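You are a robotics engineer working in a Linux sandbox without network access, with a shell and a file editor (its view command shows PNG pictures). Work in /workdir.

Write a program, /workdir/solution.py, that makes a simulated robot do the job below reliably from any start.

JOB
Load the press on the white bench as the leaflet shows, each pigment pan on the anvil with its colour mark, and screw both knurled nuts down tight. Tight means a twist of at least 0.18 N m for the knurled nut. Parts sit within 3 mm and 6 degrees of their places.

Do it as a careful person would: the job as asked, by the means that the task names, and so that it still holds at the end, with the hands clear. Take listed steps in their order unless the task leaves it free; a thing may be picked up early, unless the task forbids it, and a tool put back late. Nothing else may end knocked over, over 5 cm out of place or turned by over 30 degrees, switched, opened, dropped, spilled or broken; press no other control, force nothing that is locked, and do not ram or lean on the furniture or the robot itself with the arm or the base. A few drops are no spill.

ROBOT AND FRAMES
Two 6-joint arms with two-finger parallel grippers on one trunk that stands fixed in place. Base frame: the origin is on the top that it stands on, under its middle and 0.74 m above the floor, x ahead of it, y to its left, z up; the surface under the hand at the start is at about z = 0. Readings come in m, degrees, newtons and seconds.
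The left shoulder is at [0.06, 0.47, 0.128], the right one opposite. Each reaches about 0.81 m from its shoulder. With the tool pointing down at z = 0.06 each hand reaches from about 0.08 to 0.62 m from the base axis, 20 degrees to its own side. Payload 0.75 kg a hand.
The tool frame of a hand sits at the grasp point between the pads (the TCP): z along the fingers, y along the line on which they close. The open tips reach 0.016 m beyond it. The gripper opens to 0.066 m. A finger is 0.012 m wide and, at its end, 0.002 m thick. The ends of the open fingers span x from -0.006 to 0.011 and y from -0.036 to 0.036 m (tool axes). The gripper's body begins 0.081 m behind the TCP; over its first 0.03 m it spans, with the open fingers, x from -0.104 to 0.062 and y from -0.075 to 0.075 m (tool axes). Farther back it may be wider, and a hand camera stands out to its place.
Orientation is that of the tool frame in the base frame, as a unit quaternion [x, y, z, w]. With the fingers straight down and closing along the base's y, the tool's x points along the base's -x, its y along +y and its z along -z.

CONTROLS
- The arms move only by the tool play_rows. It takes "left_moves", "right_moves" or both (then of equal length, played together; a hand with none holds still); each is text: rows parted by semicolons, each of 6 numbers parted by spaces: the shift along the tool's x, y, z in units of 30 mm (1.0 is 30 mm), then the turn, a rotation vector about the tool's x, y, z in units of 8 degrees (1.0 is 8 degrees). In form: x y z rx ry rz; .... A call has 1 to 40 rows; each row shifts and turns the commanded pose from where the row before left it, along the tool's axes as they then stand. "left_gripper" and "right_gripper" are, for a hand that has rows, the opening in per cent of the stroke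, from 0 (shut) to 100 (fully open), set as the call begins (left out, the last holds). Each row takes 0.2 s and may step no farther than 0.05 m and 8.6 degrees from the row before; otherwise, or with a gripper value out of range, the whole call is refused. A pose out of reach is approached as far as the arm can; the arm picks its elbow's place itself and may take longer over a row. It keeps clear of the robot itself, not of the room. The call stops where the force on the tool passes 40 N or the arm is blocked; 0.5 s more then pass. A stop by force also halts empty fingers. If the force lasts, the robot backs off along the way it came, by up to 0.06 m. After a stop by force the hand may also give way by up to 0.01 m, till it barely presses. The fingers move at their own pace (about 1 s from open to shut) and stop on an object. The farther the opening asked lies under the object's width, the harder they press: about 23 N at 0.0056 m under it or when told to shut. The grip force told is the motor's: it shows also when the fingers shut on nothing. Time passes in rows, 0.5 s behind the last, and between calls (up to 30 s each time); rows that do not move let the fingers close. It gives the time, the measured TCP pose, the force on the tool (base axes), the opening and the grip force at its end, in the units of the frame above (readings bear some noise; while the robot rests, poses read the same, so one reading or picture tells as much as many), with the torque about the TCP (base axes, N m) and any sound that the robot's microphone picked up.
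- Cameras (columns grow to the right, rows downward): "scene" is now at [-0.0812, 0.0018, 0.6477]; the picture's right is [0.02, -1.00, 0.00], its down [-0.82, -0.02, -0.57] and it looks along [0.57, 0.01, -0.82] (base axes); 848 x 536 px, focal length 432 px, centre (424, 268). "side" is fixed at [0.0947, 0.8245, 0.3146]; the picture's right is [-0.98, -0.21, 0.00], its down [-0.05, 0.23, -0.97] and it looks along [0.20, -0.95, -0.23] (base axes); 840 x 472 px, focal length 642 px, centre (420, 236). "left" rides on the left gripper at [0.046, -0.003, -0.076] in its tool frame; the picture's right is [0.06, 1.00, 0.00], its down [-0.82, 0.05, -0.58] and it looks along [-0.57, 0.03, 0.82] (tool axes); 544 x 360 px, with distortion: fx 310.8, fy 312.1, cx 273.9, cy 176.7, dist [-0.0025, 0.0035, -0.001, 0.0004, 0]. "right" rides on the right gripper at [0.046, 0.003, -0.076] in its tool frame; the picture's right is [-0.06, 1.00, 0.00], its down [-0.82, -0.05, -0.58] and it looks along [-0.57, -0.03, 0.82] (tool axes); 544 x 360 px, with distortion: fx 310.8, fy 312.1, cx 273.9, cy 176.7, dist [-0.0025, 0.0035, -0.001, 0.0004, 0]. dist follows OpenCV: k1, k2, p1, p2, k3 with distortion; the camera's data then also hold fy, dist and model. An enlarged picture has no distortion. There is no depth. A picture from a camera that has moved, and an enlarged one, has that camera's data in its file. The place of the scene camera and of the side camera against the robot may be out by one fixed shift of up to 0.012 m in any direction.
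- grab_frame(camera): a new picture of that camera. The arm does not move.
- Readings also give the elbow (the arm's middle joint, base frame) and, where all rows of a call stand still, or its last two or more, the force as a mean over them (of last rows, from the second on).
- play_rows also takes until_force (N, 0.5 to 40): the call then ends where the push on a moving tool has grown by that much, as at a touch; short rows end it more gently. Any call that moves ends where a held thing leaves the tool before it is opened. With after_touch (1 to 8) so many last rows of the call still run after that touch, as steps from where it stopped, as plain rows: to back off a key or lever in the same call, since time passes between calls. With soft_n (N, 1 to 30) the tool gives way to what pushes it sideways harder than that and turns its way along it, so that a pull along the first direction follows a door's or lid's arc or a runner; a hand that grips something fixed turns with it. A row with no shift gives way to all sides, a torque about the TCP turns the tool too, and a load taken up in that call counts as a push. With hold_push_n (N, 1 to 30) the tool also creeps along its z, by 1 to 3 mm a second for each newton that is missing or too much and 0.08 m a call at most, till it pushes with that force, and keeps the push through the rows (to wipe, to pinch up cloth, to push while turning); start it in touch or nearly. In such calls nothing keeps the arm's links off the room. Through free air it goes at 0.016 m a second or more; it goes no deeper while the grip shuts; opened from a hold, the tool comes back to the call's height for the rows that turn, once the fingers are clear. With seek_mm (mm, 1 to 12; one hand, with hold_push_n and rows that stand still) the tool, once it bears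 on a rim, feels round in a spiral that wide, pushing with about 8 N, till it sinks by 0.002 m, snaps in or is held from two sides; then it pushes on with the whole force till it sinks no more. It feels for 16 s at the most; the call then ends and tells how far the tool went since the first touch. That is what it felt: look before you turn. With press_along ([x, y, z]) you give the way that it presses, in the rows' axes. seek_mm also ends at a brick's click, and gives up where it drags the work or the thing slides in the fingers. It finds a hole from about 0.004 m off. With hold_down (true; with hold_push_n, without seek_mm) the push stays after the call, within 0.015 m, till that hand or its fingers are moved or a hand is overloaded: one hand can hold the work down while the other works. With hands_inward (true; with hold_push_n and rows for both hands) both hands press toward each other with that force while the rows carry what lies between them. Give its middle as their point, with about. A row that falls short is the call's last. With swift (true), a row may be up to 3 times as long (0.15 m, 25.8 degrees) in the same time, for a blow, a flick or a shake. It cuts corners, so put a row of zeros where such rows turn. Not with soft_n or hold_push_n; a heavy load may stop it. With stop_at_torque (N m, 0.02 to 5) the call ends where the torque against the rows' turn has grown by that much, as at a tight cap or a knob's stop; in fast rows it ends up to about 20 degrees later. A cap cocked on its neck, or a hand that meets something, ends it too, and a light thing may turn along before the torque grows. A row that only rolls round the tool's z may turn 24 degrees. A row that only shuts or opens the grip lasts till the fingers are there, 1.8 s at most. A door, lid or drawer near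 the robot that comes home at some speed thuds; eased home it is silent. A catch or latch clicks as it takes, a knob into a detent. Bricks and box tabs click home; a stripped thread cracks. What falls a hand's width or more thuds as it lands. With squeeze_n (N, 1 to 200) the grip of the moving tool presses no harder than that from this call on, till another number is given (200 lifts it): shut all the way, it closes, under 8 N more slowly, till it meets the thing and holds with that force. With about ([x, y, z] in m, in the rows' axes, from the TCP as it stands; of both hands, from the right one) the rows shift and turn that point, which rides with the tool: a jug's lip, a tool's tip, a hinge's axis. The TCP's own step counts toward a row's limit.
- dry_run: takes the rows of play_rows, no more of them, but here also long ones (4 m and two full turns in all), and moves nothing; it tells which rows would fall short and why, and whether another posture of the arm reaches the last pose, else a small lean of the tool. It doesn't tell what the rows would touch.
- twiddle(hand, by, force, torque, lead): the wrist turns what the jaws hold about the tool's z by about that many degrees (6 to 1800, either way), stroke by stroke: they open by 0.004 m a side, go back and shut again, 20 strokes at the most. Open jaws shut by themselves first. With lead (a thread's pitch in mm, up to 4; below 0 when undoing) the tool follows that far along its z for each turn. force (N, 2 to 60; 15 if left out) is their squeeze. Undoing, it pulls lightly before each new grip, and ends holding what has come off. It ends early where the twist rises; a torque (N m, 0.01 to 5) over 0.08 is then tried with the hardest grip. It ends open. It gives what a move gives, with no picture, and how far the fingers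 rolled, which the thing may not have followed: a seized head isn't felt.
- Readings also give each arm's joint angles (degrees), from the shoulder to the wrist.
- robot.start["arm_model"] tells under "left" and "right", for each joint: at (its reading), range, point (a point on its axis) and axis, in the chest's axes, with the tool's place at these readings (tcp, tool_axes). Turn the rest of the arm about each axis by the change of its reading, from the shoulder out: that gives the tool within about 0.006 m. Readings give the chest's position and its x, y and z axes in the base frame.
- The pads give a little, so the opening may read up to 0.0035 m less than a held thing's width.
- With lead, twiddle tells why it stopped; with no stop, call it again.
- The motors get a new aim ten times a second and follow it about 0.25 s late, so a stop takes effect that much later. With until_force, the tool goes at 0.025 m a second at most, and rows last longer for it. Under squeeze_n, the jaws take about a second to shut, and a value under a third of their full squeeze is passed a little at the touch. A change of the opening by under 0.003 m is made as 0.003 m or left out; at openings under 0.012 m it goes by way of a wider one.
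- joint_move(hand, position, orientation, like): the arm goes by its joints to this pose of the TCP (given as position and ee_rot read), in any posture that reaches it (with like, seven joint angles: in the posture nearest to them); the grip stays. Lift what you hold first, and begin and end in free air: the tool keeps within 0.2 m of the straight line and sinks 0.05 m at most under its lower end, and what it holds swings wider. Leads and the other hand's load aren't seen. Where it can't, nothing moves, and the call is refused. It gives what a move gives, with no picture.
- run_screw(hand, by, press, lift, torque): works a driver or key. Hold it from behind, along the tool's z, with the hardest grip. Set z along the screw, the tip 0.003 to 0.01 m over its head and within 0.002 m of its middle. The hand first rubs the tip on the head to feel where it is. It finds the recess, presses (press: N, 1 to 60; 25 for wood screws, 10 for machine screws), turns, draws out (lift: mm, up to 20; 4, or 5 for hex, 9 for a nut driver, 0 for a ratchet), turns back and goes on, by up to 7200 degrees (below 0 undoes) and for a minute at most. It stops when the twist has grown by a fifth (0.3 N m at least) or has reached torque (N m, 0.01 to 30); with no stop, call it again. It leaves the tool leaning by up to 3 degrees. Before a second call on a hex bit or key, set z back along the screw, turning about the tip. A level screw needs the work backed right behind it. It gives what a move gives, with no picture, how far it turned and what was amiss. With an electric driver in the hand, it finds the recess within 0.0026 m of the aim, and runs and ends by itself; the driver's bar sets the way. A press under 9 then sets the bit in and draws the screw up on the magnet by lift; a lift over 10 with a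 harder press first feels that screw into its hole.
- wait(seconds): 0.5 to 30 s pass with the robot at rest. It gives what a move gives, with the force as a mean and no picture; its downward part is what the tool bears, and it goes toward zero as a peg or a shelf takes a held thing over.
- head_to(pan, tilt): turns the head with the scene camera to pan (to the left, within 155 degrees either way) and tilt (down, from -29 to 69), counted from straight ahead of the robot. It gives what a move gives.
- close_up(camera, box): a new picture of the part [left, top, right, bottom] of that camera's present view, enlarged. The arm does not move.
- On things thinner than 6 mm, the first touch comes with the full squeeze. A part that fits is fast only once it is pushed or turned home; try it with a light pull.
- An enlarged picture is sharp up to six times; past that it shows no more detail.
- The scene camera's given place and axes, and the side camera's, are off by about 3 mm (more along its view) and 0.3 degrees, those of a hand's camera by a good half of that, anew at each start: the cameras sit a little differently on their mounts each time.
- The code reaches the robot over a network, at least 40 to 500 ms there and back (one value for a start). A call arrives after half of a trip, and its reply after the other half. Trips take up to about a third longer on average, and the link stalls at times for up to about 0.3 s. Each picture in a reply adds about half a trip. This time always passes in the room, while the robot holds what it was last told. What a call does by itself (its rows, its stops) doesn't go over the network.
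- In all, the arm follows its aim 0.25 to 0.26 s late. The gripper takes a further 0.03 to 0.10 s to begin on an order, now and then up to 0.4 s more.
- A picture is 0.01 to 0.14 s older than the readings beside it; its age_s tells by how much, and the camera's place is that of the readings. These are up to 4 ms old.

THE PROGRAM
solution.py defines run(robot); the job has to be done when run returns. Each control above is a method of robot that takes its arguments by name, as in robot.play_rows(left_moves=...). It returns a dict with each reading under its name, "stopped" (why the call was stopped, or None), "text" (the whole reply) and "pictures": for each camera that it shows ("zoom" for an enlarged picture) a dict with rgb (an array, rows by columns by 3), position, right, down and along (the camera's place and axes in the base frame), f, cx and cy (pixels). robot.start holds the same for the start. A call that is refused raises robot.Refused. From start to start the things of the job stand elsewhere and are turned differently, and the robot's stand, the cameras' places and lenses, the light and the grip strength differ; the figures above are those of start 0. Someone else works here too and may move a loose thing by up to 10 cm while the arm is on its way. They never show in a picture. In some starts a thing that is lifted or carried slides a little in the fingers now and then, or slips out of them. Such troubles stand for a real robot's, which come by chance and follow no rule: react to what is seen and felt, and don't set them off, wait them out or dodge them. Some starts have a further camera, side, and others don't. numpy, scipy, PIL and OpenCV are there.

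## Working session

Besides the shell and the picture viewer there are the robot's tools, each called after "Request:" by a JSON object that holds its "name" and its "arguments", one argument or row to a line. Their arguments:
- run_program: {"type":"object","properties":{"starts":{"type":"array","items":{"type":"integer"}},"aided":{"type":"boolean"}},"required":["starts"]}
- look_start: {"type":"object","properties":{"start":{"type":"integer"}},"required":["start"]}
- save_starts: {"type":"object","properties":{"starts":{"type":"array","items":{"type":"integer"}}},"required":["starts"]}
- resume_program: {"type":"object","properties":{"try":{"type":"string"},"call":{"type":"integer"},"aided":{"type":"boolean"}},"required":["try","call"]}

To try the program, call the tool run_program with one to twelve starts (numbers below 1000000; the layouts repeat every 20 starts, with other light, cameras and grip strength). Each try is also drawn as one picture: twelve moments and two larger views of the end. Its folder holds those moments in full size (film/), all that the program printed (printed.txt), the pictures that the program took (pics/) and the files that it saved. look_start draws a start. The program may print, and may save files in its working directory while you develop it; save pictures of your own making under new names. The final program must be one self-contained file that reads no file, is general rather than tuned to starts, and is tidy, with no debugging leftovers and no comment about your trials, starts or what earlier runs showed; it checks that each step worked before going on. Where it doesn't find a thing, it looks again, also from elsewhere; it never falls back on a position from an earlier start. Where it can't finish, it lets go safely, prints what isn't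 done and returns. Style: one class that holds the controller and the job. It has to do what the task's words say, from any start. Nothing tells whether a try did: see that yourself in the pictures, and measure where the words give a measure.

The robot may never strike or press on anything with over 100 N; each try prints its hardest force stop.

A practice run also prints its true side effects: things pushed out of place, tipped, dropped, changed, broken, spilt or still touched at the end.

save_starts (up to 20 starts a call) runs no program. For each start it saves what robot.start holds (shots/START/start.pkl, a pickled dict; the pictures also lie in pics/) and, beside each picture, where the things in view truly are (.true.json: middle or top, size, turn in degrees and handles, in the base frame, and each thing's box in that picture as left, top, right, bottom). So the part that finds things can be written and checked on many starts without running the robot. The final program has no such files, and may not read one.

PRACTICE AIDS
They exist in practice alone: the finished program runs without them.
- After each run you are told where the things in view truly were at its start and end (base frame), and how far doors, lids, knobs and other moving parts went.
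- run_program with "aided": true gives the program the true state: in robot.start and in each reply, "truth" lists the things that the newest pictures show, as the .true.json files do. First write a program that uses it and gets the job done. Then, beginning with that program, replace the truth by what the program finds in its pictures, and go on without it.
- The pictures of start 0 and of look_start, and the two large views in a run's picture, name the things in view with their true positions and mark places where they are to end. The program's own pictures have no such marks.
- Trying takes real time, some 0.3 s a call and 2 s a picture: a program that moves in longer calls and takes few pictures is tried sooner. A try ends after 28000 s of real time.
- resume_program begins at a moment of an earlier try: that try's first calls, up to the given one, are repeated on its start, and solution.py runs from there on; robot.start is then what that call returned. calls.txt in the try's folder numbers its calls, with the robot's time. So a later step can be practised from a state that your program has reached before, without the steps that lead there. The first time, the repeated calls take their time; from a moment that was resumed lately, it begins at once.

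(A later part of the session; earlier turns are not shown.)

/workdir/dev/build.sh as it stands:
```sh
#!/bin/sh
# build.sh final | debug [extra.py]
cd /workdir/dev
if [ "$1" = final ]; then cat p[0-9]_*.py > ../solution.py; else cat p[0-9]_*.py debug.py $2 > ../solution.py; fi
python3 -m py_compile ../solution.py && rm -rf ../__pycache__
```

```bash
cd /workdir; sed -n 420,820p dev/p5_class.py; cat dev/p9_run.py
```

```text
            yield [(self.head, self.enlarged("scene", wide, self.head, [(x, y, 10) for x in (90, 520) for y in ys]))
                   for ys in SURVEY_STRIPS]
        for arm in [arm for arm in self.arms if not arm.held]:
            side = np.sign(arm.links.shoulder[1])
            for x, y in ((230, 330), (230, 150), (120, 230), (200, 20)):
                self.travel(arm, standing(x, y * side, 190, -0.3 * side) @ holding(0, -10), FULL_OPENING)
                yield [(arm.camera, self.hand_view(arm))]
            self.park(arm)

    def is_taken(self, kind, pose):
        """Whether a known thing already stands there."""
        points = apply(pose, [(0, 0, 0)] if SHAPES[kind].round else [(x, 0, 0) for x in (-70, 0, 70)])
        for thing in self.things:
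            local = apply(inv(self.where(thing)), points)
            local[:, 2] = thing.body.solids[0].low + 1
            if distance_to(local, thing.body.solids).max() < 3:
                return True
        return False

    def survey(self):
        """Finds the press and all parts that are not known."""
        for pictures in self.viewpoints():
            for kind in PARTS:
                if self.lacking(kind):
                    found = [each for camera, view in pictures for each in self.sightings(camera, view, kind)]
                    for each in sorted(found, key=lambda s: -s.score):
                        if self.lacking(kind) and not self.is_taken(kind, each.pose):
                            self.adopt(kind, each)
            if not any(self.lacking(kind) for kind in PARTS):
                return
        raise Setback("not found: " + ", ".join(PARTS[kind].name for kind in PARTS if self.lacking(kind)))

    def lacking(self, kind):
        wanted = 1 if kind == "press" else sum(step[0] == kind for step in self.steps)
        return wanted > sum(thing.kind == kind for thing in self.things)

    def new_thing(self, kind, pose, parent, covariance):
        return self.new_frame(pose, parent, covariance, kind=kind, body=self.shapes[kind], part=PARTS[kind], confirmed=False)

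    def adopt(self, kind, sighting):
        thing = self.new_thing(kind, sighting.pose, None, spread(10, 0.2, 0.1, 3))
        thing.hue = hue_of(sighting.colour)
        self.things.append(thing)
        self.sees(sighting.camera, sighting.view, thing)
        if kind != "press":
            self.loosen(thing, spread(0.5, 1.2, 0.4, 0))
        else:
            self.press, view = thing, sighting.view
            white = np.percentile(view.rgb.reshape(-1, 3), 85, axis=0)
            pose = inv(self.where(sighting.camera)) @ thing.pose
            for x in ANVILS:
                points = [(x + dx, MARK_Y + dy, BASE_TOP) for dx in range(-10, 11, 4) for dy in (-2, 0, 2)]
                self.marks.setdefault(x, hue_of(colour_at(view, pose, points)[0] / white))

    def forget(self, thing):
        self.things = [other for other in self.things if other is not thing]
        if thing is self.press:
            self.press = None

    # ------------------------------------------------------------ planning

    def clearance(self, tool, opening, ignored):
        points = apply(tool, hand_points(round(opening)))
        lowest, best = points[:, 2].min(), 40.0
        for body, pose in [(t.body, self.where(t)) for t in self.things if t is not ignored] + [(TRUNK, np.eye(4))]:
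            solids = [s for s in body.solids if s.high + pose[2, 3] > lowest + 0.5]
            if solids and norm(pose[:2, 3] - tool[:2, 3]) < body.radius + 190:
                near = points[points[:, 2] < pose[2, 3] + body.height + best]
                best = distance_to(apply(inv(pose), near), solids).min(initial=best)
        return best

    def awkwardness(self, arm, tool, thing):
        """What speaks against holding a thing with the tool there."""
        read = self.as_read(arm, tool)
        bend, pitch, roll = posture(arm.links, read)
        _, high_pitch, high_roll = posture(arm.links, within_reach(arm.links, raised(read, 150 - read[2, 3]), EASY_BEND))
        if (bend < LEAST_BEND + 3 or bend > 155 or pitch < 20 or max(pitch, high_pitch) > 122
                or max(abs(roll), abs(high_roll), abs(np.degrees(swivel(arm.links, tool)))) > 163):
            return np.inf
        opening = thing.part.width + SPARE_OPENING
        gap = min(self.clearance(self.comfortable(arm, raised(tool, h)) if h else tool, opening, thing)
                  for h in ((0, 35, 70) if bend < 50 else (0,)))
        return (max(0, 56 - bend) / 14) ** 2 + (abs(roll) / 220) ** 2 + (8 / gap) ** 2 if gap > 1.5 else np.inf

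    def stance(self, arm, thing, place, grip):
        """The best of the poses in which the thing can be held at a place, as its cost and the thing's pose."""
        turns = np.arange(0, 2 * np.pi, np.pi / (12 if thing.body.round else 1))
        poses = [place @ standing(yaw=turn) for turn in turns]
        return min(((self.awkwardness(arm, pose @ grip, thing), pose) for pose in poses), key=lambda item: item[0])

    def carry_plan(self, thing, source, target, arms):
        """The best way for one hand to take a thing from one place to another."""
        best = Record(cost=np.inf)
        for lean in (0, 8, -8, 16, -16, 24, -24):
            for arm in arms:
                cost, grip = (lean / 14) ** 2 + 0.2 * (lean < 0), holding(thing.part.grip, lean)
                if cost < best.cost:
                    cost += self.stance(arm, thing, target, grip)[0]
                if cost < best.cost:
                    more, pose = self.stance(arm, thing, source, grip)
                    if cost + more < best.cost:
                        best = Record(cost=cost + more, arm=arm, grip=grip, turn=yaw_of(inv(source) @ pose))
        return best

    def is_bare(self, points):
        """Whether the bench's own top shows at all of these points."""
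        view = self.bench.view
        white = np.percentile(view.rgb.reshape(-1, 3), 75, axis=0)
        rgb = lookup(view.rgb, project(view, apply(inv(self.bench.eye), points))[None])[0] / white
        return bool((rgb.min(1) > 0.4).all() and (rgb.max(1) < 1.22 * rgb.min(1)).all())

    def resting_places(self, thing):
        """Free places on the bench where one hand can leave a thing for the other, the roomiest first."""
        half = (thing.body.radius + 12, thing.part.width / 2 + 20)
        outline_ = np.array([(x, y, 0) for x in np.linspace(-half[0], half[0], 15)
                             for y in np.linspace(-half[1], half[1], 5)])
        found = []
        for x in range(130, 300, 20):
            for y in range(-100, 101, 25):
                for yaw in (0,) if thing.body.round else np.radians((0, 45, 90, 135)):
                    place = standing(x, y, 0, yaw)
                    points = apply(place, outline_)
                    room = min(distance_to(apply(inv(self.where(t)), points + (0, 0, 12)), t.body.solids).min()
                               for t in self.things if t is not thing)
                    room = min(room, norm(points, axis=1).min() - 65)
                    if room > 10 and self.is_bare(points):
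                        found.append((min(room, 50) - 0.15 * (x + abs(y)), place))
        return [place for _, place in sorted(found, key=lambda item: -item[0])[:4]]

    def plan(self, thing, slot):
        """The next carry of a thing: to its place on the press, or to where the other hand takes it over."""
        source, target = self.where(thing), self.slot_pose(thing, slot, thing.part.release)
        best = self.carry_plan(thing, source, target, self.arms)
        best.rest = None
        lowest = best.cost - 3.5
        for place in self.resting_places(thing) if lowest > 0.8 else ():
            first = self.carry_plan(thing, source, place, self.arms)
            if first.cost < lowest:
                second = self.carry_plan(thing, place, target, self.arms)
                if first.cost + second.cost < lowest:
                    best, best.rest, lowest = first, place, first.cost + second.cost - 0.3
        if best.cost == np.inf:
            raise Setback(f"no hand can bring the {thing.part.name} to its place")
        return best

    def slot_pose(self, thing, slot, height):
        return self.press.pose @ standing(slot, 0, height)

    # ------------------------------------------------------------ handling

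    def pick(self, arm, thing, grip, turn):
        thing.pose = thing.pose @ standing(yaw=turn)
        opening = thing.part.width + SPARE_OPENING
        self.travel(arm, raised(self.where(thing) @ grip, 50 + thing.body.height - thing.part.grip), opening)
        self.loosen(thing, spread(2, 0.3, 0.1, 1))
        self.look(arm, thing)
        above = thing.body.height - thing.part.grip + 7 if thing.kind != "plunger" else 12
        self.settle(arm, raised(self.where(thing) @ grip, above), 1.5, 2.0)
        self.look_closely(arm, thing)
        self.settle(arm, self.where(thing) @ grip, 1.1, 0.6 if thing.kind in ("pan", "tile") else 1.1)
        self.set_grip(arm, 0)
        pose = inv(arm.pose) @ self.where(thing)
        pose[1, 3] = 0
        self.attach(thing, arm, pose, spread(0.6, 0.6, 1.0, 1.5))
        arm.held = thing
        self.check_hold(arm)
        self.rise(arm, 35)
        self.check_hold(arm)

    def let_go(self, arm, opening=None):
        thing, arm.held = arm.held, None
        self.attach(thing, None, self.where(thing), spread(1.5, 1.5, 2, 2))
        if opening:
            self.set_grip(arm, opening)

    def hold_at(self, arm, place):
        """The tool's pose that puts the held thing at a place."""
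        return place @ inv(arm.held.pose)

    def put_on_bench(self, arm, place):
        thing = arm.held
        cost, place = self.stance(arm, thing, place, inv(thing.pose))
        if cost == np.inf:
            raise Setback(f"the {thing.part.name} cannot be put down")
        self.travel(arm, raised(self.hold_at(arm, place), 45))
        self.measure_held(arm)
        self.look_around(arm, self.hand_view(arm), thing)
        self.settle(arm, raised(self.hold_at(arm, place), 14), 3, 2)
        self.lower(arm, raised(self.hold_at(arm, place), -12), 2.5)
        self.let_go(arm, thing.part.width + SPARE_OPENING)
        self.attach(thing, None, standing(*self.where(thing)[:2, 3], 0, yaw_of(thing.pose)), spread(3, 0.3, 0.2, 2))
        self.rise(arm, 45)
        self.look(arm, thing)

    def put_on_press(self, arm, slot):
        thing = arm.held
        cost, place = self.stance(arm, thing, self.slot_pose(thing, slot, thing.part.release), inv(thing.pose))
        if cost == np.inf:
            raise Setback(f"the {thing.part.name} cannot be held at its place")
        turn = yaw_of(inv(self.press.pose) @ place)

        def goal(height, back=0.0, side=0.0):
            return self.hold_at(arm, self.press.pose @ standing(slot, 0, height, turn) @ standing(back, side))

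        entry, yaw = thing.part.entry, 2.0 if thing.body.round else 0.25
        if thing.body.round:
            self.travel(arm, goal(POST_TOP + 26, 14 * (entry > 50)))
            self.measure_held(arm)
            self.look(arm, self.press)
            if entry < 50:
                self.settle(arm, self.comfortable(arm, goal(entry + 32)), 3, 3)
                self.look(arm, self.press)
        else:
            self.travel(arm, goal(POST_TOP + 24, 0, 32))
            self.measure_held(arm)
            self.look(arm, self.press)
            for side in (32, -32):
                self.settle(arm, goal(POST_TOP + 7, 0, side), 3, 2)
                self.look(arm, self.press)
        for offset in ((0, 0), (0, 0), (1, 0), (-1, 0), (0, 1), (0, -1)):
            self.settle(arm, goal(entry + 4), 1.0, 1.2, 2 * yaw)
            self.measure_held(arm)
            if thing.body.round:
                self.look(arm, self.press)
            self.settle(arm, goal(entry + 2.5, *offset), thing.part.slack, 1.2, yaw)
            if self.lower(arm, goal(thing.part.release, *offset), 2.5 if thing.body.round else 3.5) < 3.2:
                return
            self.rise(arm, self.miss(arm, goal(entry + 8))[2])
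        raise Setback(f"the {thing.part.name} does not go down")

    def release(self, arm, slot):
        """Lets go of a part on the press; tells whether it is then seen in its seat."""
        thing = arm.held
        turn = yaw_of(inv(self.press.pose) @ self.where(thing))
        self.let_go(arm, thing.part.width + SPARE_OPENING)
        self.attach(thing, self.press, standing(slot, 0, thing.part.seat, turn), spread(1.5, 1.5, 3, 1))
        thing.confirmed = False
        self.rise(arm, 25)
        self.look(arm, self.press)
        if thing.body.round:
            self.sees(arm.camera, self.close_view(arm, thing), thing)
        return self.is_seated(thing, slot)

    @staticmethod
    def is_seated(thing, slot):
        """A tile lies half hidden in its collar, where it is either down or far from it."""
        offset, leeway = thing.pose[:3, 3] - (slot, 0, thing.part.seat), 2.0 if thing.kind == "tile" else 1.0
        return (thing.confirmed and norm(offset[:2]) < 1.9 * leeway and abs(offset[2]) < 4.5
                and tilt_of(thing.pose) < 5 * leeway)

    def absorb(self, thing, slot):
        """A seated part counts as a piece of the press from now on."""
        self.forget(thing)
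        if thing.kind not in ("tile", "nut"):
            self.shapes["press"] = self.press.body = joined(self.press.body, thing.body, slot, thing.part.seat)

    # ------------------------------------------------------------ screwing

    def stroke_plan(self, nut):
        """The hand, its grip and the headings for a stroke on a nut that is long and comfortable."""
        best, centre = Record(cost=np.inf), self.where(nut)[:3, 3]
        for lean, half, arm in product((0, 8, 16, 24), (140, 110, 80, 60, 45, 30), self.arms):
            yaws = bearing(arm.links, centre) + np.radians(np.linspace(half, -half, int(half / 3.6) + 2))
            cost, grip = (lean / 12) ** 2 + 130 / half, holding(5.5, lean)
            if cost < best.cost:
                cost += max(self.awkwardness(arm, standing(*centre, yaw) @ grip, nut)
                            for yaw in np.linspace(yaws[0], yaws[-1], 7))
            if cost < best.cost:
                best = Record(cost=cost, arm=arm, grip=grip, yaws=yaws)
        if best.cost == np.inf:
            raise Setback("no hand can turn the nut")
        return best

    def on_nut(self, nut, plan, yaw):
        return standing(*self.where(nut)[:2, 3], self.press.pose[2, 3] + NUT_SEAT, yaw) @ plan.grip

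    def sweep(self, arm, poses, **options):
        """Takes the hand through poses, leading each joint on its own way; tells whether it got through."""
        aims = [self.aim(arm, pose) for pose in poses]
        ways = np.clip(np.diff([joint_angles(arm.links, aim) for aim in aims], axis=0) / 0.12 - (0, 1, 0, 0), -1, 1)
        commands = [led(arm.links, aim, way) for aim, way in zip(aims, np.vstack([ways[0], ways]))]
        return self.play(arm, commands + commands[-1:], **options)

    def stroke(self, nut, plan, drag, firm):
        """Turns the nut once, freely or in small firm steps, and swings back; tells whether the nut resisted."""
        arm, first, span = plan.arm, plan.yaws[0], plan.yaws[0] - plan.yaws[-1]
        yaws = first - np.radians(np.arange(0, 61, 4)) if firm else plan.yaws
        poses = [shifted(self.on_nut(nut, plan, yaw), (0, 0, -1.5) - drag * (first - yaw) / span) for yaw in yaws]
        self.settle(arm, self.on_nut(nut, plan, first), 1.3, 1.5, tries=5)
        self.set_grip(arm, 0)
        if abs(arm.opening - nut.part.width) > 5:
            raise Setback("the fingers miss the nut")
        if firm:
            for step in zip(poses, poses[1:]):
                if not self.sweep(arm, step) or arm.twist > TIGHT:
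                    break
            resisted = arm.twist > TIGHT
        else:
            resisted = not self.sweep(arm, poses, stop_at_torque=0.2) or arm.twist > 0.2
        went = swivel(arm.links, poses[0]) - swivel(arm.links, arm.pose)
        self.wound[nut.slot] += went
        way_back = [self.on_nut(nut, plan, yaw) for yaw in np.linspace(first - went, first, int(abs(went) / 0.125) + 2)]
        self.move(arm, [arm.pose] * 4 + [raised(pose, 10) for pose in [arm.pose] + way_back], nut.part.width + SPARE_OPENING)
        return resisted

    def find_nut(self, arm, nut):
        """Measures the nut, with which the hand may have drawn the press a little aside."""
        nut.pose[2, 3] = self.nut_height(nut.slot)
        view = self.close_view(arm, nut)
        for shift in (1.2, 4):
            self.loosen(self.press, spread(shift, 0.02, 0.01, 0.5 * shift))
            if self.sees(arm.camera, view, nut):
                return self.where(nut)[:3, 3]
        raise Lost(self.press)

    def nut_height(self, slot):
        return max(NUT_SEAT, PARTS["nut"].seat - PITCH * self.wound[slot] / (2 * np.pi))

    def tighten(self, slot):
        """Screws a nut down till it resists a firm stroke; tells whether it is then seen on the bar."""
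        nut = self.new_thing("nut", standing(slot, 0, self.nut_height(slot)), self.press, spread(0.3, 0.7, 0.5, 1))
        nut.slot = slot
        plan = self.stroke_plan(nut)
        arm, drag, firm = plan.arm, np.zeros(3), self.nut_height(slot) < NUT_SEAT + 0.8
        self.park_others(arm)
        self.travel(arm, raised(self.on_nut(nut, plan, plan.yaws.mean()), 45), nut.part.width + SPARE_OPENING)
        self.look(arm, self.press)
        self.move(arm, swung(arm.links, arm.pose, raised(self.on_nut(nut, plan, plan.yaws[0]), 10), 15))
        home = place = self.find_nut(arm, nut)
        for _ in range(int(20 * np.pi / np.ptp(plan.yaws)) + 6):
            resisted = self.stroke(nut, plan, drag, firm)
            before, place = place, self.find_nut(arm, nut)
            if firm and resisted:
                return self.is_down(arm, nut)
            firm, drag = resisted, np.clip(drag + 0.6 * (place - before) + 0.15 * (place - home), -6, 6) * (1, 1, 0)
        raise Setback("the nut turns without getting tight")

    def is_down(self, arm, nut):
        self.rise(arm, 25)
        self.look(arm, self.press)
        self.loosen(nut, spread(0.1, 4, 0.1, 1))
        return self.sees(arm.camera, self.close_view(arm, nut), nut) and nut.pose[2, 3] < NUT_SEAT + 4

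    # ------------------------------------------------------------ the leaflet

    def choose(self, kind):
        loose = [thing for thing in self.things if thing.kind == kind]
        if kind != "pan":
            return min(loose, key=lambda thing: norm(self.where(thing)[:2, 3] - self.press.pose[:2, 3]))
        marks = [self.marks[slot] for each, slot in self.steps if each == kind]
        return min(permutations(loose), key=lambda pans: sum(wrapped(pan.hue - mark) ** 2
                                                             for pan, mark in zip(pans, marks)))[0]

    def advance(self, kind, slot):
        """Takes a part to its place, or as far as one hand can; tells whether the step is done."""
        if self.lacking("press") or kind in PARTS and self.lacking(kind):
            self.survey()
        if kind == "tighten":
            return self.tighten(slot)
        arm = next((arm for arm in self.arms if arm.held), None)
        if arm is None:
            thing = self.choose(kind)
            plan = self.plan(thing, slot)
            arm = plan.arm
            self.park_others(arm)
            self.pick(arm, thing, plan.grip, plan.turn)
            if plan.rest is not None:
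                self.put_on_bench(arm, plan.rest)
                return False
        thing = arm.held
        self.put_on_press(arm, slot)
        if not self.release(arm, slot):
            return False
        self.absorb(thing, slot)
        return True

    def install(self, kind, slot):
        for _ in range(6):
            try:
                if self.advance(kind, slot):
                    return
            except Lost as loss:
                self.forget(loss.thing)
        raise Setback("the tries are used up")

    def prepare(self):
        for arm in self.arms:
            self.park(arm)
            self.find_fingers(arm)

    def work(self):
        try:
            self.prepare()
            while self.steps:
                self.install(*self.steps[0])
                self.steps.pop(0)
        except Setback as setback:
            print("Not finished:", setback)


def run(robot):
    PressLoader(robot).work()
```

```bash
cd /workdir; cat dev/debug.py dev/sm.py dev/rp.py dev/dv.py; cat dev/offline.py; ls runs
```

```text
import time, pickle, traceback, os
np.set_printoptions(precision=1, suppress=True, linewidth=200)
OBS = []
LOG = open('log.txt', 'w')
def dg(s): return np.r_[s[:3], np.degrees(s[3:])]
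class Counting:
    def __init__(s, r): s.r = r; s.n = 0; s.t = 0; s.start = r.start; s.Refused = r.Refused
    def __getattr__(s, k):
        def f(**a):
            s.n += 1; x = getattr(s.r, k)(**a); s.t = x.get('time_s', s.t); s.last = x
            extra = [q for q in x if not any(w in q for w in ('_position', '_ee_rot', '_force', '_torque', '_grip_width', '_joint', '_elbow', 'chest', 'head pan', 'joints allow', 'time_s', 'text', 'pictures', 'stopped', 'taken', 'truth', 'mean force', 'times; it has'))]
            if x.get('stopped') and 'torque grew' not in x['stopped'] or extra: L('!!', k, x.get('stopped'), {q: x[q] for q in extra})
            return x
        return f
def L(*a): print('%d/%.0f' % (R.n, R.t), *a, file=LOG, flush=True)
_fit = fit
def fit(*a):
    global LASTFIT
    LASTFIT = _fit(*a); return LASTFIT
class Debug(PressLoader):
    pic = None
    def flush(s):
        if s.pic is not None: cv2.imwrite('o%04d.jpg' % s.pic[0], s.pic[2][..., ::-1]); s.pic = None
    def observe(s, camera, view, frame, body, covers=(), least=0.4):
        guess, _, cov = s.relation(camera, frame)
        ok = super().observe(camera, view, frame, body, covers, least); f = LASTFIT
        name = lambda b: next((k for k in SHAPES if SHAPES[k] is b), 'press' if b.solids else 'fingers')
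        arm = camera.parent
        OBS.append(dict(n=R.n, loaded=len(STEPS) - len(s.steps), arm=arm and arm.name, reading=arm and arm.reading, world=s.where(frame), kind=name(body), guess=guess, cov=cov, covers=[(name(b), p) for b, p in covers], tool=inv(camera.pose) if arm else None, opening=arm and arm.opening, pose=f.pose, score=f.score, ok=ok, held=bool(arm) and arm.held is frame))
        if s.pic is None or s.pic[1] is not view:
            s.flush(); im = np.clip((view.rgb / 255) ** 0.75 * 255, 0, 255).astype(np.uint8); s.pic = (R.n, view, cv2.resize(im, None, fx=1.5, fy=1.5, interpolation=cv2.INTER_CUBIC))
        for u in (traced(view, body, f.pose, covers).pixels + .5) * 1.5 - .5:
            cv2.circle(s.pic[2], (int(u[0] * 16), int(u[1] * 16)), 13, (0, 255, 255) if ok else (255, 0, 0), -1, cv2.LINE_AA, 4)
        if f.seen >= 10: L('   see', getattr(frame, 'kind', 'fingers'), 'ok' if ok else 'NO', '%.2f/%d/%.0f%s' % (f.score, f.seen, f.surprise, 'z' if view.focal[0] > 450 else ''), dg(step_of(inv(guess) @ f.pose)), 'sd', dg(np.sqrt(np.diag(cov))))
        return ok
    def move(s, arm, poses, opening=None, **o):
        r = super().move(arm, poses, opening, **o)
        L('      mv', len(poses), 'z%.1f' % poses[-1][2, 3], 'miss', dg(s.miss(arm, poses[-1])), 'bias', dg(arm.bias), 'F', np.array(R.last[arm.name + '_force']), 'w%.1f' % arm.opening, 'post', posture(arm.links, arm.reading).round())
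        return r
    def approach(s, arm, goal, *a):
        super().approach(arm, goal, *a)
        L('      ap', 'z%.1f' % goal[2, 3], 'miss', dg(s.miss(arm, goal)), 'bias', dg(arm.bias), 'F', np.array(R.last[arm.name + '_force']), 'w%.1f' % arm.opening, 'post', posture(arm.links, arm.reading).round())
    def look(s, arm, thing):
        L('  look', thing.kind)
        v = super().look(arm, thing); L('  err', dg(twist_between(arm.reading, arm.pose))); return v
    def measure_held(s, arm):
        super().measure_held(arm); L('  held', dg(step_of(arm.held.pose @ holding(arm.held.part.grip, 0))))
    def plan(s, thing, slot):
        t = time.time(); p = super().plan(thing, slot)
        L('PLAN', thing.kind, slot, p.arm.name, 'cost %.1f' % p.cost, 'lean %.0f' % np.degrees(np.arcsin(p.grip[0, 2])), 'rest', None if p.rest is None else p.rest[:2, 3], '%.1fs' % (time.time() - t)); return p
    def stroke_plan(s, nut):
        p = super().stroke_plan(nut); L('PLAN strokes', p.arm.name, 'cost %.1f' % p.cost, 'lean %.0f' % np.degrees(np.arcsin(p.grip[0, 2])), 'turn %.0f' % np.degrees(p.yaws[0] - p.yaws[-1])); return p
    def sweep(s, arm, poses, *a, **k):
        ok = super().sweep(arm, poses, *a, **k); r = R.last
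        L('  sweep', dg(s.miss(arm, poses[-1])), 'F', np.array(r[arm.name + '_force']), 'T %.2f' % arm.twist, 'w%.1f' % arm.opening, ok); return ok
    def stroke(s, nut, plan, drag, firm):
        p = s.where(nut)[:3, 3]; r = super().stroke(nut, plan, drag, firm); L('  stroke from', p, 'drag', drag[:2], 'turns %.2f' % (s.wound[nut.slot] / 6.283), firm, r); return r
    def is_down(s, arm, nut):
        r = super().is_down(arm, nut); L('SEATED down', r, nut.pose[:3, 3], 'turns %.2f' % (s.wound[POSTS[int(nut.pose[0, 3] > 0)]] / 6.283)); return r
    def check_hold(s, arm):
        if arm.held and not arm.held.part.width - 4.5 < arm.opening < arm.held.part.width + 2.5: L('NOTE lost hold', arm.held.kind, arm.opening)
        super().check_hold(arm)
    def prepare(s):
        if 'RESUME' not in globals(): super().prepare()
    def is_seated(s, thing, slot):
        r = super().is_seated(thing, slot); L('SEATED', thing.kind, r, thing.pose[:3, 3] - (slot, 0, thing.part.seat), 'tilt %.1f' % tilt_of(thing.pose)); return r
    def survey(s):
        L('SURVEY')
        try: super().survey()
        finally: L('found', [(t.kind, s.where(t)[:3, 3].round().astype(int).tolist()) for t in s.things], 'head', dg(twist_between(s.head.reading, s.head.pose)))
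    def install(s, kind, slot):
        s.flush(); L('STEP', kind, slot)
        if kind in SAVE: s.save()
        return super().install(kind, slot)
    def save(s):
            keep = [a.wide for a in s.arms], s.bench.view
            def slim(v): return Record(**{**v.__dict__, 'rgb': v.rgb.astype(np.uint8), 'channels': None, 'gain': None})
            for a in s.arms: a.wide = slim(a.wide)
            s.bench.view = slim(s.bench.view)
            pickle.dump({k: v for k, v in s.__dict__.items() if k not in ('robot', 'pic')}, open('state%04d.pkl' % R.n, 'wb'))
            for a, w in zip(s.arms, keep[0]): a.wide = w
            s.bench.view = keep[1]
SAVE = ('collar', 'tile', 'plunger', 'plate', 'bar', 'nut', 'tighten')
def wrap(name):
    def f(s, *a, **k):
        L(' ' + name, *[x for x in a if isinstance(x, (int, float, str))])
        try: r = getattr(PressLoader, name)(s, *a, **k)
        except Setback as e: L(' ' + name, 'RAISED', e); raise
        if isinstance(r, (int, float)): L(' ' + name, '-> %.1f' % r)
        return r
    setattr(Debug, name, f)
for _n in WRAP if 'WRAP' in globals() else 'pick put_on_bench put_on_press release settle lower tighten travel set_grip'.split(): wrap(_n)
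def run(robot):
    global R
    R = Counting(robot); d = Debug.__new__(Debug) if 'RESUME' in globals() else Debug(R); d.robot = R
    try:
        if 'RESUME' in globals():
            d.__dict__.update(pickle.load(open(RESUME, 'rb'))); d.bench.view.rgb = d.bench.view.rgb.astype(np.float32)
            if 'done' in d.__dict__:
                d.steps = STEPS[len(d.done):]; del d.done; d.shapes = dict(SHAPES)
                for t in sorted([t for t in d.things if t.slot is not None], key=lambda t: [k for k, _ in STEPS].index(t.kind)): d.absorb(t, t.slot)
            d.steps = STEPS[STEPS.index(d.steps[0]):] if len(d.steps) > 1 else d.steps
            d.shapes['press'] = SHAPES['press']
            for k, x in STEPS[:len(STEPS) - len(d.steps)]:
                if k not in ('tile', 'nut', 'tighten'): d.shapes['press'] = joined(d.shapes['press'], SHAPES[k], x, PARTS[k].seat)
            d.__dict__.setdefault('wound', dict.fromkeys(POSTS, 0.0))
            for k in SHAPES:
                if k != 'press': d.shapes[k] = SHAPES[k]
            for t in d.things: t.body, t.part = d.shapes[t.kind], PARTS[t.kind]
            R.n = int(RESUME[-8:-4])
        d.work()
    finally: d.flush(); L('END'); pickle.dump(OBS, open('obs.pkl', 'wb'))
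import sys,re
# compact summary of a log: sm.py rundir [from to]
L=open(sys.argv[1]+'/log.txt').read().splitlines()
if len(sys.argv)>2:
    a,b=int(sys.argv[2]),int(sys.argv[3]); pat=sys.argv[4] if len(sys.argv)>4 else '.'
    for l in L:
        if a<=int(l.split('/')[0])<=b and re.search(pat,l): print(re.sub(r' +',' ',l).replace('[ ','[').replace(' ]',']')[:190])
else:
    for l in L:
        if re.search(r'PLAN|SEATED|RAISED|!!|SURVEY|END|fingers|put_on_press ->|NOTE',l): print(re.sub(r' +',' ',l)[:150])
# replay observations: rp.py RUN kind [from to [draw]]
from dv import *
def pictures(run):
    pics=[f[:-4] for f in sorted(glob.glob(run+'/pics/*.png')) if '/000_' not in f]
    calls=[int(l.split()[0]) for l in open(run+'/calls.txt') if 'grab_frame' in l or 'close_up' in l]
    return dict(zip(calls[::-1],pics[::-1]))
@cache
def loaded(n):
    b=SHAPES['press']
    for k,x in STEPS[:n]:
        if k not in ('tile','nut','tighten'): b=joined(b,SHAPES[k],x,PARTS[k].seat)
    return b
def view_of(P,o):
    v=make_view(load(P[o['n']]))
    if o['tool'] is not None and o['kind']!='fingers': mask_fingers(v,o['tool'],o['opening'])
    return v
if __name__=='__main__':
    run,kind=sys.argv[1:3]; a,b=(int(sys.argv[3]),int(sys.argv[4])) if len(sys.argv)>3 else (0,9999)
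    P=pictures(run); ims=[]
    for o in pickle.load(open(run+'/obs.pkl','rb')):
        if o['kind']==kind and a<=o['n']<=b and o['tool'] is not None and o['score']>0.2:
            v=view_of(P,o); cov=[(SHAPES[k],p) for k,p in o['covers']]
            body=loaded(o['loaded']) if kind=='press' else SHAPES[kind]; f=fit(v,body,o['guess'],o['cov'],cov)
            print(o['n'],'z' if v.focal[0]>450 else 'w','held' if o['held'] else '','%.2f->%.2f/%d/%.0f'%(o['score'],f.score,f.seen,f.surprise),dg(step_of(inv(o['guess'])@f.pose)).round(1),'old',dg(step_of(inv(o['guess'])@o['pose'])).round(1))
            ims.append(draw(v,[(body,f.pose,cov)],1.1,str(o['n'])))
    if len(sys.argv)>5: tile(ims[-6:],3,'/tmp/m.png')
import os,json,pickle,glob,sys,time
D=os.path.dirname(os.path.abspath(__file__))
exec(''.join(open(f).read() for f in sorted(glob.glob(D+'/p[0-9]_*.py'))))
from PIL import Image
np.set_printoptions(precision=2, suppress=True, linewidth=200)
def load(f):
    d=json.load(open(f+'.json')); d['rgb']=np.array(Image.open(f+'.png').convert('RGB')); return d
def draw(v,items,sc=1,text=''):
    im=v.rgb.astype(np.uint8).copy(); edge=v.free-cv2.erode(v.free,np.ones((3,3))); im[edge>0]=(255,0,0)
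    im=cv2.resize(im,None,fx=sc,fy=sc,interpolation=cv2.INTER_CUBIC if sc>1 else cv2.INTER_AREA)
    for k,(body,pose,covers) in enumerate(items):
        for u in (traced(v,body,pose,covers).pixels+.5)*sc-.5: cv2.circle(im,(int(u[0]*16),int(u[1]*16)),12,[(0,255,255),(255,255,0),(0,255,0)][k%3],-1,cv2.LINE_AA,4)
    cv2.putText(im,text,(3,14),0,0.45,(255,255,0),1)
    return im
def tile(ims,cols,out):
    H=max(i.shape[0] for i in ims);W=max(i.shape[1] for i in ims); m=np.zeros((H*((len(ims)+cols-1)//cols),W*cols,3),np.uint8)
    for k,i in enumerate(ims): m[H*(k//cols):H*(k//cols)+i.shape[0],W*(k%cols):W*(k%cols)+i.shape[1]]=i
    Image.fromarray(m).save(out)
def dg(s): return np.r_[s[:3],np.degrees(s[3:])]
from dv import *
class Fake:
    Refused=RuntimeError
    def __init__(s,n):
        s.start=pickle.load(open(f'../shots/{n}/start.pkl','rb')); s.z=sorted(glob.glob(f'../runs/008_start{n}/pics/00?_zoom.png')); s.w=sorted(glob.glob(f'../runs/008_start{n}/pics/00?_scene.png'))[-1]; s.k=0
    def head_to(s,**k): return s.start
    def grab_frame(s,camera): return {'pictures':{camera:load(s.w[:-4]) if camera=='scene' else s.start['pictures'][camera]}}
    def close_up(s,**k): s.k+=1; return {'pictures':{'zoom':load(s.z[(s.k-1)%3][:-4])}}
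if __name__=='__main__':
  for n in map(int,sys.argv[1:]):
    d=PressLoader(Fake(n))
    for a in d.arms: a.parked=True; pass
    t=time.time(); d.survey(); print(n,'%.1fs'%(time.time()-t),[(t.kind,d.where(t)[:3,3].round().astype(int).tolist()) for t in d.things],dg(twist_between(d.head.reading,d.head.pose)))
    for kind,slot in STEPS:
        th=d.choose(kind,slot); t=time.time(); p=d.plan(th,slot); o='%s %d: %s %.1f lean %.0f'%(kind,slot,p.arm.name,p.cost,np.degrees(np.arcsin(p.grip[0,2])))
        if p.rest is not None:
            th.pose=p.rest; o+=' rest %s'%p.rest[:2,3]; p=d.plan(th,slot); o+=' %s %.1f lean %.0f %s'%(p.arm.name,p.cost,np.degrees(np.arcsin(p.grip[0,2])),p.rest)
        print('  ',o,'%.1fs'%(time.time()-t))
        d.attach(th,d.press,standing(slot,0,th.part.seat),spread(1,1,1,1)); th.slot=slot; d.done.append((kind,slot))
002_start0
003_start0
004_start0
005_start5
005_start6
006_start5
007_start5
008_start0
008_start1
008_start11
008_start16
008_start18
008_start3
008_start8
009_start5
010_start5
011_start5
012_start5
013_start5
014_start5
015_start6
016_start5
017_start5
018_start5
019_start5
020_start5
021_start5
022_start5
```

```bash
cd /workdir; dev/build.sh debug
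```

```text
(no output)
```

Request:
{"name": "run_program", "arguments": {
  "starts": [6,0]
}}

```text
start 6: the program ran to its end; ended at 890 s after 447 calls; force stops 0; side effects: pr nut0 is still touched; picture: runs/023_start6/film.png
truly, at the start (base frame, m): three pan press middle [0.24, -0.006, 0.046], turned -162.0 degrees; pan of loose green pigment middle [0.263, 0.164, 0.015], turned -82.0 degrees; die collar middle [0.323, 0.318, 0.015], turned -82.0 degrees; pressing tile middle [0.402, 0.329, 0.014], turned -82.0 degrees; brass plunger middle [0.265, -0.248, 0.021], turned -94.0 degrees; pan of loose purple pigment middle [0.243, 0.307, 0.015], turned -82.0 degrees; die collar middle [0.333, 0.246, 0.015], turned -82.0 degrees; pressing tile middle [0.412, 0.258, 0.014], turned -82.0 degrees; brass plunger middle [0.261, -0.308, 0.021], turned -94.0 degrees; pan of loose orange pigment middle [0.253, 0.235, 0.015], turned -82.0 degrees; die collar middle [0.343, 0.175, 0.015], turned -82.0 degrees; pressing tile middle [0.422, 0.186, 0.014], turned -82.0 degrees; brass plunger middle [0.257, -0.367, 0.021], turned -94.0 degrees; guide plate middle [0.378, -0.315, 0.022], turned -94.0 degrees; pressure bar middle [0.445, -0.319, 0.018], turned -94.0 degrees; knurled nut middle [0.316, -0.271, 0.012], turned -94.0 degrees
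truly, at the end (base frame, m): three pan press middle [0.24, -0.006, 0.046], turned -162.0 degrees; pan of loose green pigment middle [0.285, 0.009, 0.024], turned -17.0 degrees; die collar middle [0.194, -0.021, 0.025], turned 146.0 degrees; pressing tile middle [0.194, -0.022, 0.029], turned 152.0 degrees; brass plunger middle [0.286, 0.008, 0.049], turned -137.0 degrees; pan of loose purple pigment middle [0.239, -0.006, 0.024], turned -64.0 degrees; die collar middle [0.24, -0.006, 0.025], turned -42.0 degrees; pressing tile middle [0.239, -0.006, 0.029], turned -122.0 degrees; brass plunger middle [0.241, -0.006, 0.049], turned -106.0 degrees; pan of loose orange pigment middle [0.194, -0.021, 0.024], turned 147.0 degrees; die collar middle [0.285, 0.009, 0.025], turned -2.0 degrees; pressing tile middle [0.284, 0.009, 0.029], turned -18.0 degrees; brass plunger middle [0.194, -0.022, 0.049], turned -92.0 degrees; guide plate middle [0.241, -0.006, 0.057], turned -162.0 degrees; pressure bar middle [0.239, -0.007, 0.071], turned -162.0 degrees; knurled nut middle [0.324, 0.023, 0.097], turned -92.0 degrees
Not finished: the right hand is held up

start 0: the program ran to its end; ended at 788 s after 417 calls; force stops 0; side effects: pr guide is still touched; picture: runs/023_start0/film.png
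truly, at the start (base frame, m): three pan press middle [0.297, -0.035, 0.046], turned 151.0 degrees; pan of loose green pigment middle [0.248, 0.177, 0.015], turned -97.0 degrees; die collar middle [0.345, 0.31, 0.015], turned -97.0 degrees; pressing tile middle [0.424, 0.3, 0.014], turned -97.0 degrees; brass plunger middle [0.27, -0.265, 0.021], turned -89.0 degrees; pan of loose purple pigment middle [0.265, 0.32, 0.015], turned -97.0 degrees; die collar middle [0.336, 0.238, 0.015], turned -97.0 degrees; pressing tile middle [0.415, 0.229, 0.014], turned -97.0 degrees; brass plunger middle [0.272, -0.325, 0.021], turned -89.0 degrees; pan of loose orange pigment middle [0.257, 0.248, 0.015], turned -97.0 degrees; die collar middle [0.327, 0.167, 0.015], turned -97.0 degrees; pressing tile middle [0.407, 0.157, 0.014], turned -97.0 degrees; brass plunger middle [0.273, -0.385, 0.021], turned -89.0 degrees; guide plate middle [0.389, -0.322, 0.022], turned -89.0 degrees; pressure bar middle [0.457, -0.321, 0.018], turned -89.0 degrees; knurled nut middle [0.324, -0.284, 0.012], turned -89.0 degrees
truly, at the end (base frame, m): three pan press middle [0.298, -0.036, 0.046], turned 156.0 degrees; pan of loose green pigment middle [0.341, -0.055, 0.024], turned -89.0 degrees; die collar middle [0.254, -0.017, 0.025], turned -92.0 degrees; pressing tile middle [0.254, -0.017, 0.029], turned -89.0 degrees; brass plunger middle [0.341, -0.055, 0.049], turned -155.0 degrees; pan of loose purple pigment middle [0.297, -0.036, 0.024], turned -106.0 degrees; die collar middle [0.297, -0.037, 0.025], turned -77.0 degrees; pressing tile middle [0.297, -0.037, 0.029], turned -100.0 degrees; brass plunger middle [0.298, -0.037, 0.049], turned -25.0 degrees; pan of loose orange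 pigment middle [0.253, -0.017, 0.024], turned -92.0 degrees; die collar middle [0.342, -0.055, 0.025], turned -71.0 degrees; pressing tile middle [0.342, -0.055, 0.029], turned -106.0 degrees; brass plunger middle [0.254, -0.016, 0.049], turned 28.0 degrees; guide plate middle [0.295, -0.035, 0.105], turned -25.0 degrees; pressure bar middle [0.457, -0.321, 0.018], turned -89.0 degrees; knurled nut middle [0.324, -0.284, 0.012], turned -89.0 degrees
Not finished: the right hand is held up
```

```bash
cd /workdir; ls runs | tail -3
```

```text
022_start5
023_start0
023_start6
```

```bash
cd /workdir; python3 dev/sm.py runs/023_start6 | cut -c1-130; echo; python3 dev/sm.py runs/023_start0| cut -c1-130
```

```text
2/3 see fingers ok 0.62/116/7 [-2.2 0.5 2.4 -0.6 0.2 -0.2] sd [2. 2.1 2. 0.3 0.3 0.3]
4/6 see fingers ok 0.91/116/1 [-0. -0. 0.1 -0.1 0.2 -0.1] sd [0.1 0.1 0.3 0.1 0.1 0.1]
6/11 see fingers ok 0.82/116/3 [-1. -1.4 -0.2 0.4 0.3 0.2] sd [2. 2.1 2. 0.3 0.3 0.3]
8/14 see fingers ok 0.83/116/1 [ 0. 0. -0.2 0. 0.1 0. ] sd [0.1 0.1 0.3 0.1 0.1 0.1]
8/14 SURVEY
15/22 PLAN pan -48.0 left cost 0.4 lean 0 rest None 0.0s
48/106 SEATED pan True [-0. 1.2 -0.6] tilt 0.5
48/106 PLAN pan 0.0 left cost 0.2 lean 0 rest None 0.0s
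78/166 SEATED pan True [ 0. 0.8 -0.4] tilt 0.8
78/166 PLAN pan 48.0 left cost 0.4 lean 0 rest None 0.1s
106/221 SEATED pan True [0.1 0.4 0. ] tilt 0.4
106/221 PLAN collar -48.0 left cost 0.3 lean 0 rest None 0.0s
135/273 SEATED collar True [ 0.3 -0.7 -1. ] tilt 0.2
135/273 PLAN collar 0.0 left cost 0.3 lean 0 rest None 0.0s
141/284 pick RAISED the collar is not in sight
141/284 SURVEY
147/293 PLAN collar 0.0 left cost 0.3 lean 0 rest None 0.0s
176/350 SEATED collar True [ 0.3 0.7 -0.7] tilt 0.6
176/350 PLAN collar 48.0 left cost 0.3 lean 0 rest None 0.0s
205/406 SEATED collar True [ 1.2 -0.3 -1.3] tilt 0.5
205/406 PLAN tile -48.0 left cost 0.3 lean 0 rest None 0.0s
228/450 SEATED tile True [ 1.5 -0.4 0.8] tilt 0.5
228/450 PLAN tile 0.0 left cost 0.1 lean 0 rest None 0.0s
253/499 SEATED tile True [ 1.5 0.6 -0.4] tilt 0.9
253/499 PLAN tile 48.0 left cost 0.3 lean 0 rest None 0.0s
282/557 SEATED tile True [ 0.8 1.5 -0.3] tilt 3.1
282/557 PLAN plunger -48.0 right cost 0.4 lean 0 rest None 0.0s
311/620 SEATED plunger True [0.3 0.9 0.4] tilt 0.2
311/620 PLAN plunger 0.0 right cost 0.2 lean 0 rest None 0.0s
334/663 SEATED plunger True [-1.1 -0.3 0.7] tilt 1.0
334/663 PLAN plunger 48.0 right cost 0.3 lean 0 rest None 0.0s
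358/709 SEATED plunger True [1.2 0.7 0.5] tilt 0.7
358/709 PLAN plate 0.0 right cost 0.4 lean 0 rest None 0.0s
398/786 SEATED plate True [0.2 0.1 0.6] tilt 0.3
398/786 PLAN bar 0.0 right cost 0.2 lean 0 rest None 0.0s
430/848 SEATED bar True [-0.6 1. -0.7] tilt 0.5
430/848 PLAN nut -86.0 right cost 0.9 lean 8 rest None 0.1s
447/890 settle RAISED the right hand is held up
447/890 put_on_press RAISED the right hand is held up
447/890 END

2/3 see fingers ok 0.65/116/2 [ 1.3 0.6 -0.4 -0.4 0.1 -0.1] sd [2. 2.1 2. 0.3 0.3 0.3]
4/6 see fingers ok 0.88/116/0 [ 0. -0. -0.1 -0. 0.1 0. ] sd [0.1 0.1 0.2 0.1 0.1 0.1]
6/10 see fingers ok 0.87/116/3 [ 0.6 1. -2. 0.4 0.2 0. ] sd [2. 2.1 2. 0.3 0.3 0.3]
8/13 see fingers ok 0.80/116/0 [0. 0. 0. 0.1 0.1 0. ] sd [0.1 0.1 0.2 0.1 0.1 0.1]
8/13 SURVEY
15/21 PLAN pan -48.0 left cost 1.7 lean 16 rest None 0.1s
46/99 SEATED pan True [ 0.4 -0.1 -0.3] tilt 0.2
46/99 PLAN pan 0.0 left cost 0.5 lean 8 rest None 0.1s
72/148 SEATED pan True [ 0.2 0.2 -0. ] tilt 0.4
72/148 PLAN pan 48.0 left cost 0.5 lean 0 rest None 0.0s
103/206 SEATED pan True [-1.5 0.5 0.4] tilt 0.2
103/206 PLAN collar -48.0 left cost 1.8 lean 16 rest None 0.1s
131/253 SEATED collar True [-0.2 -0.3 -0.7] tilt 0.2
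131/253 PLAN collar 0.0 left cost 0.7 lean 8 rest None 0.1s
159/302 SEATED collar True [ 0.9 0.8 -0.7] tilt 0.4
159/302 PLAN collar 48.0 left cost 0.3 lean 0 rest None 0.0s
193/364 SEATED collar True [-0. 0.7 -0.9] tilt 0.6
193/364 PLAN tile -48.0 left cost 1.9 lean 16 rest None 0.1s
217/405 SEATED tile True [ 0.5 -0.2 1.8] tilt 4.5
217/405 PLAN tile 0.0 left cost 0.5 lean 8 rest None 0.1s
250/469 SEATED tile True [-0.4 0.8 -0.1] tilt 0.9
250/469 PLAN tile 48.0 left cost 0.2 lean 0 rest None 0.0s
282/532 SEATED tile True [-0.1 0.3 1.6] tilt 6.6
282/532 PLAN plunger -48.0 right cost 0.4 lean 0 rest None 0.0s
292/558 !! play_rows stopped in row 6 (right hand): the held thing left the tool; the commanded pose is now the measured one {}
292/558 NOTE lost hold plunger 0.0
292/558 travel RAISED the plunger is not in sight
292/558 put_on_press RAISED the plunger is not in sight
292/558 SURVEY
298/563 PLAN plunger -48.0 right cost 0.4 lean 0 rest None 0.0s
323/610 SEATED plunger True [0.6 0.3 0.4] tilt 0.8
323/610 PLAN plunger 0.0 right cost 0.2 lean 0 rest None 0.0s
347/654 SEATED plunger True [-1.3 1.3 1.4] tilt 1.5
347/654 PLAN plunger 48.0 right cost 0.3 lean 0 rest None 0.0s
350/662 pick RAISED the plunger is not in sight
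350/662 SURVEY
356/667 PLAN plunger 48.0 right cost 0.3 lean 0 rest None 0.0s
382/716 SEATED plunger True [-1. 0.3 0.4] tilt 0.5
382/716 PLAN plate 0.0 right cost 0.6 lean 0 rest None 0.0s
417/788 settle RAISED the right hand is held up
417/788 put_on_press RAISED the right hand is held up
417/788 END
```

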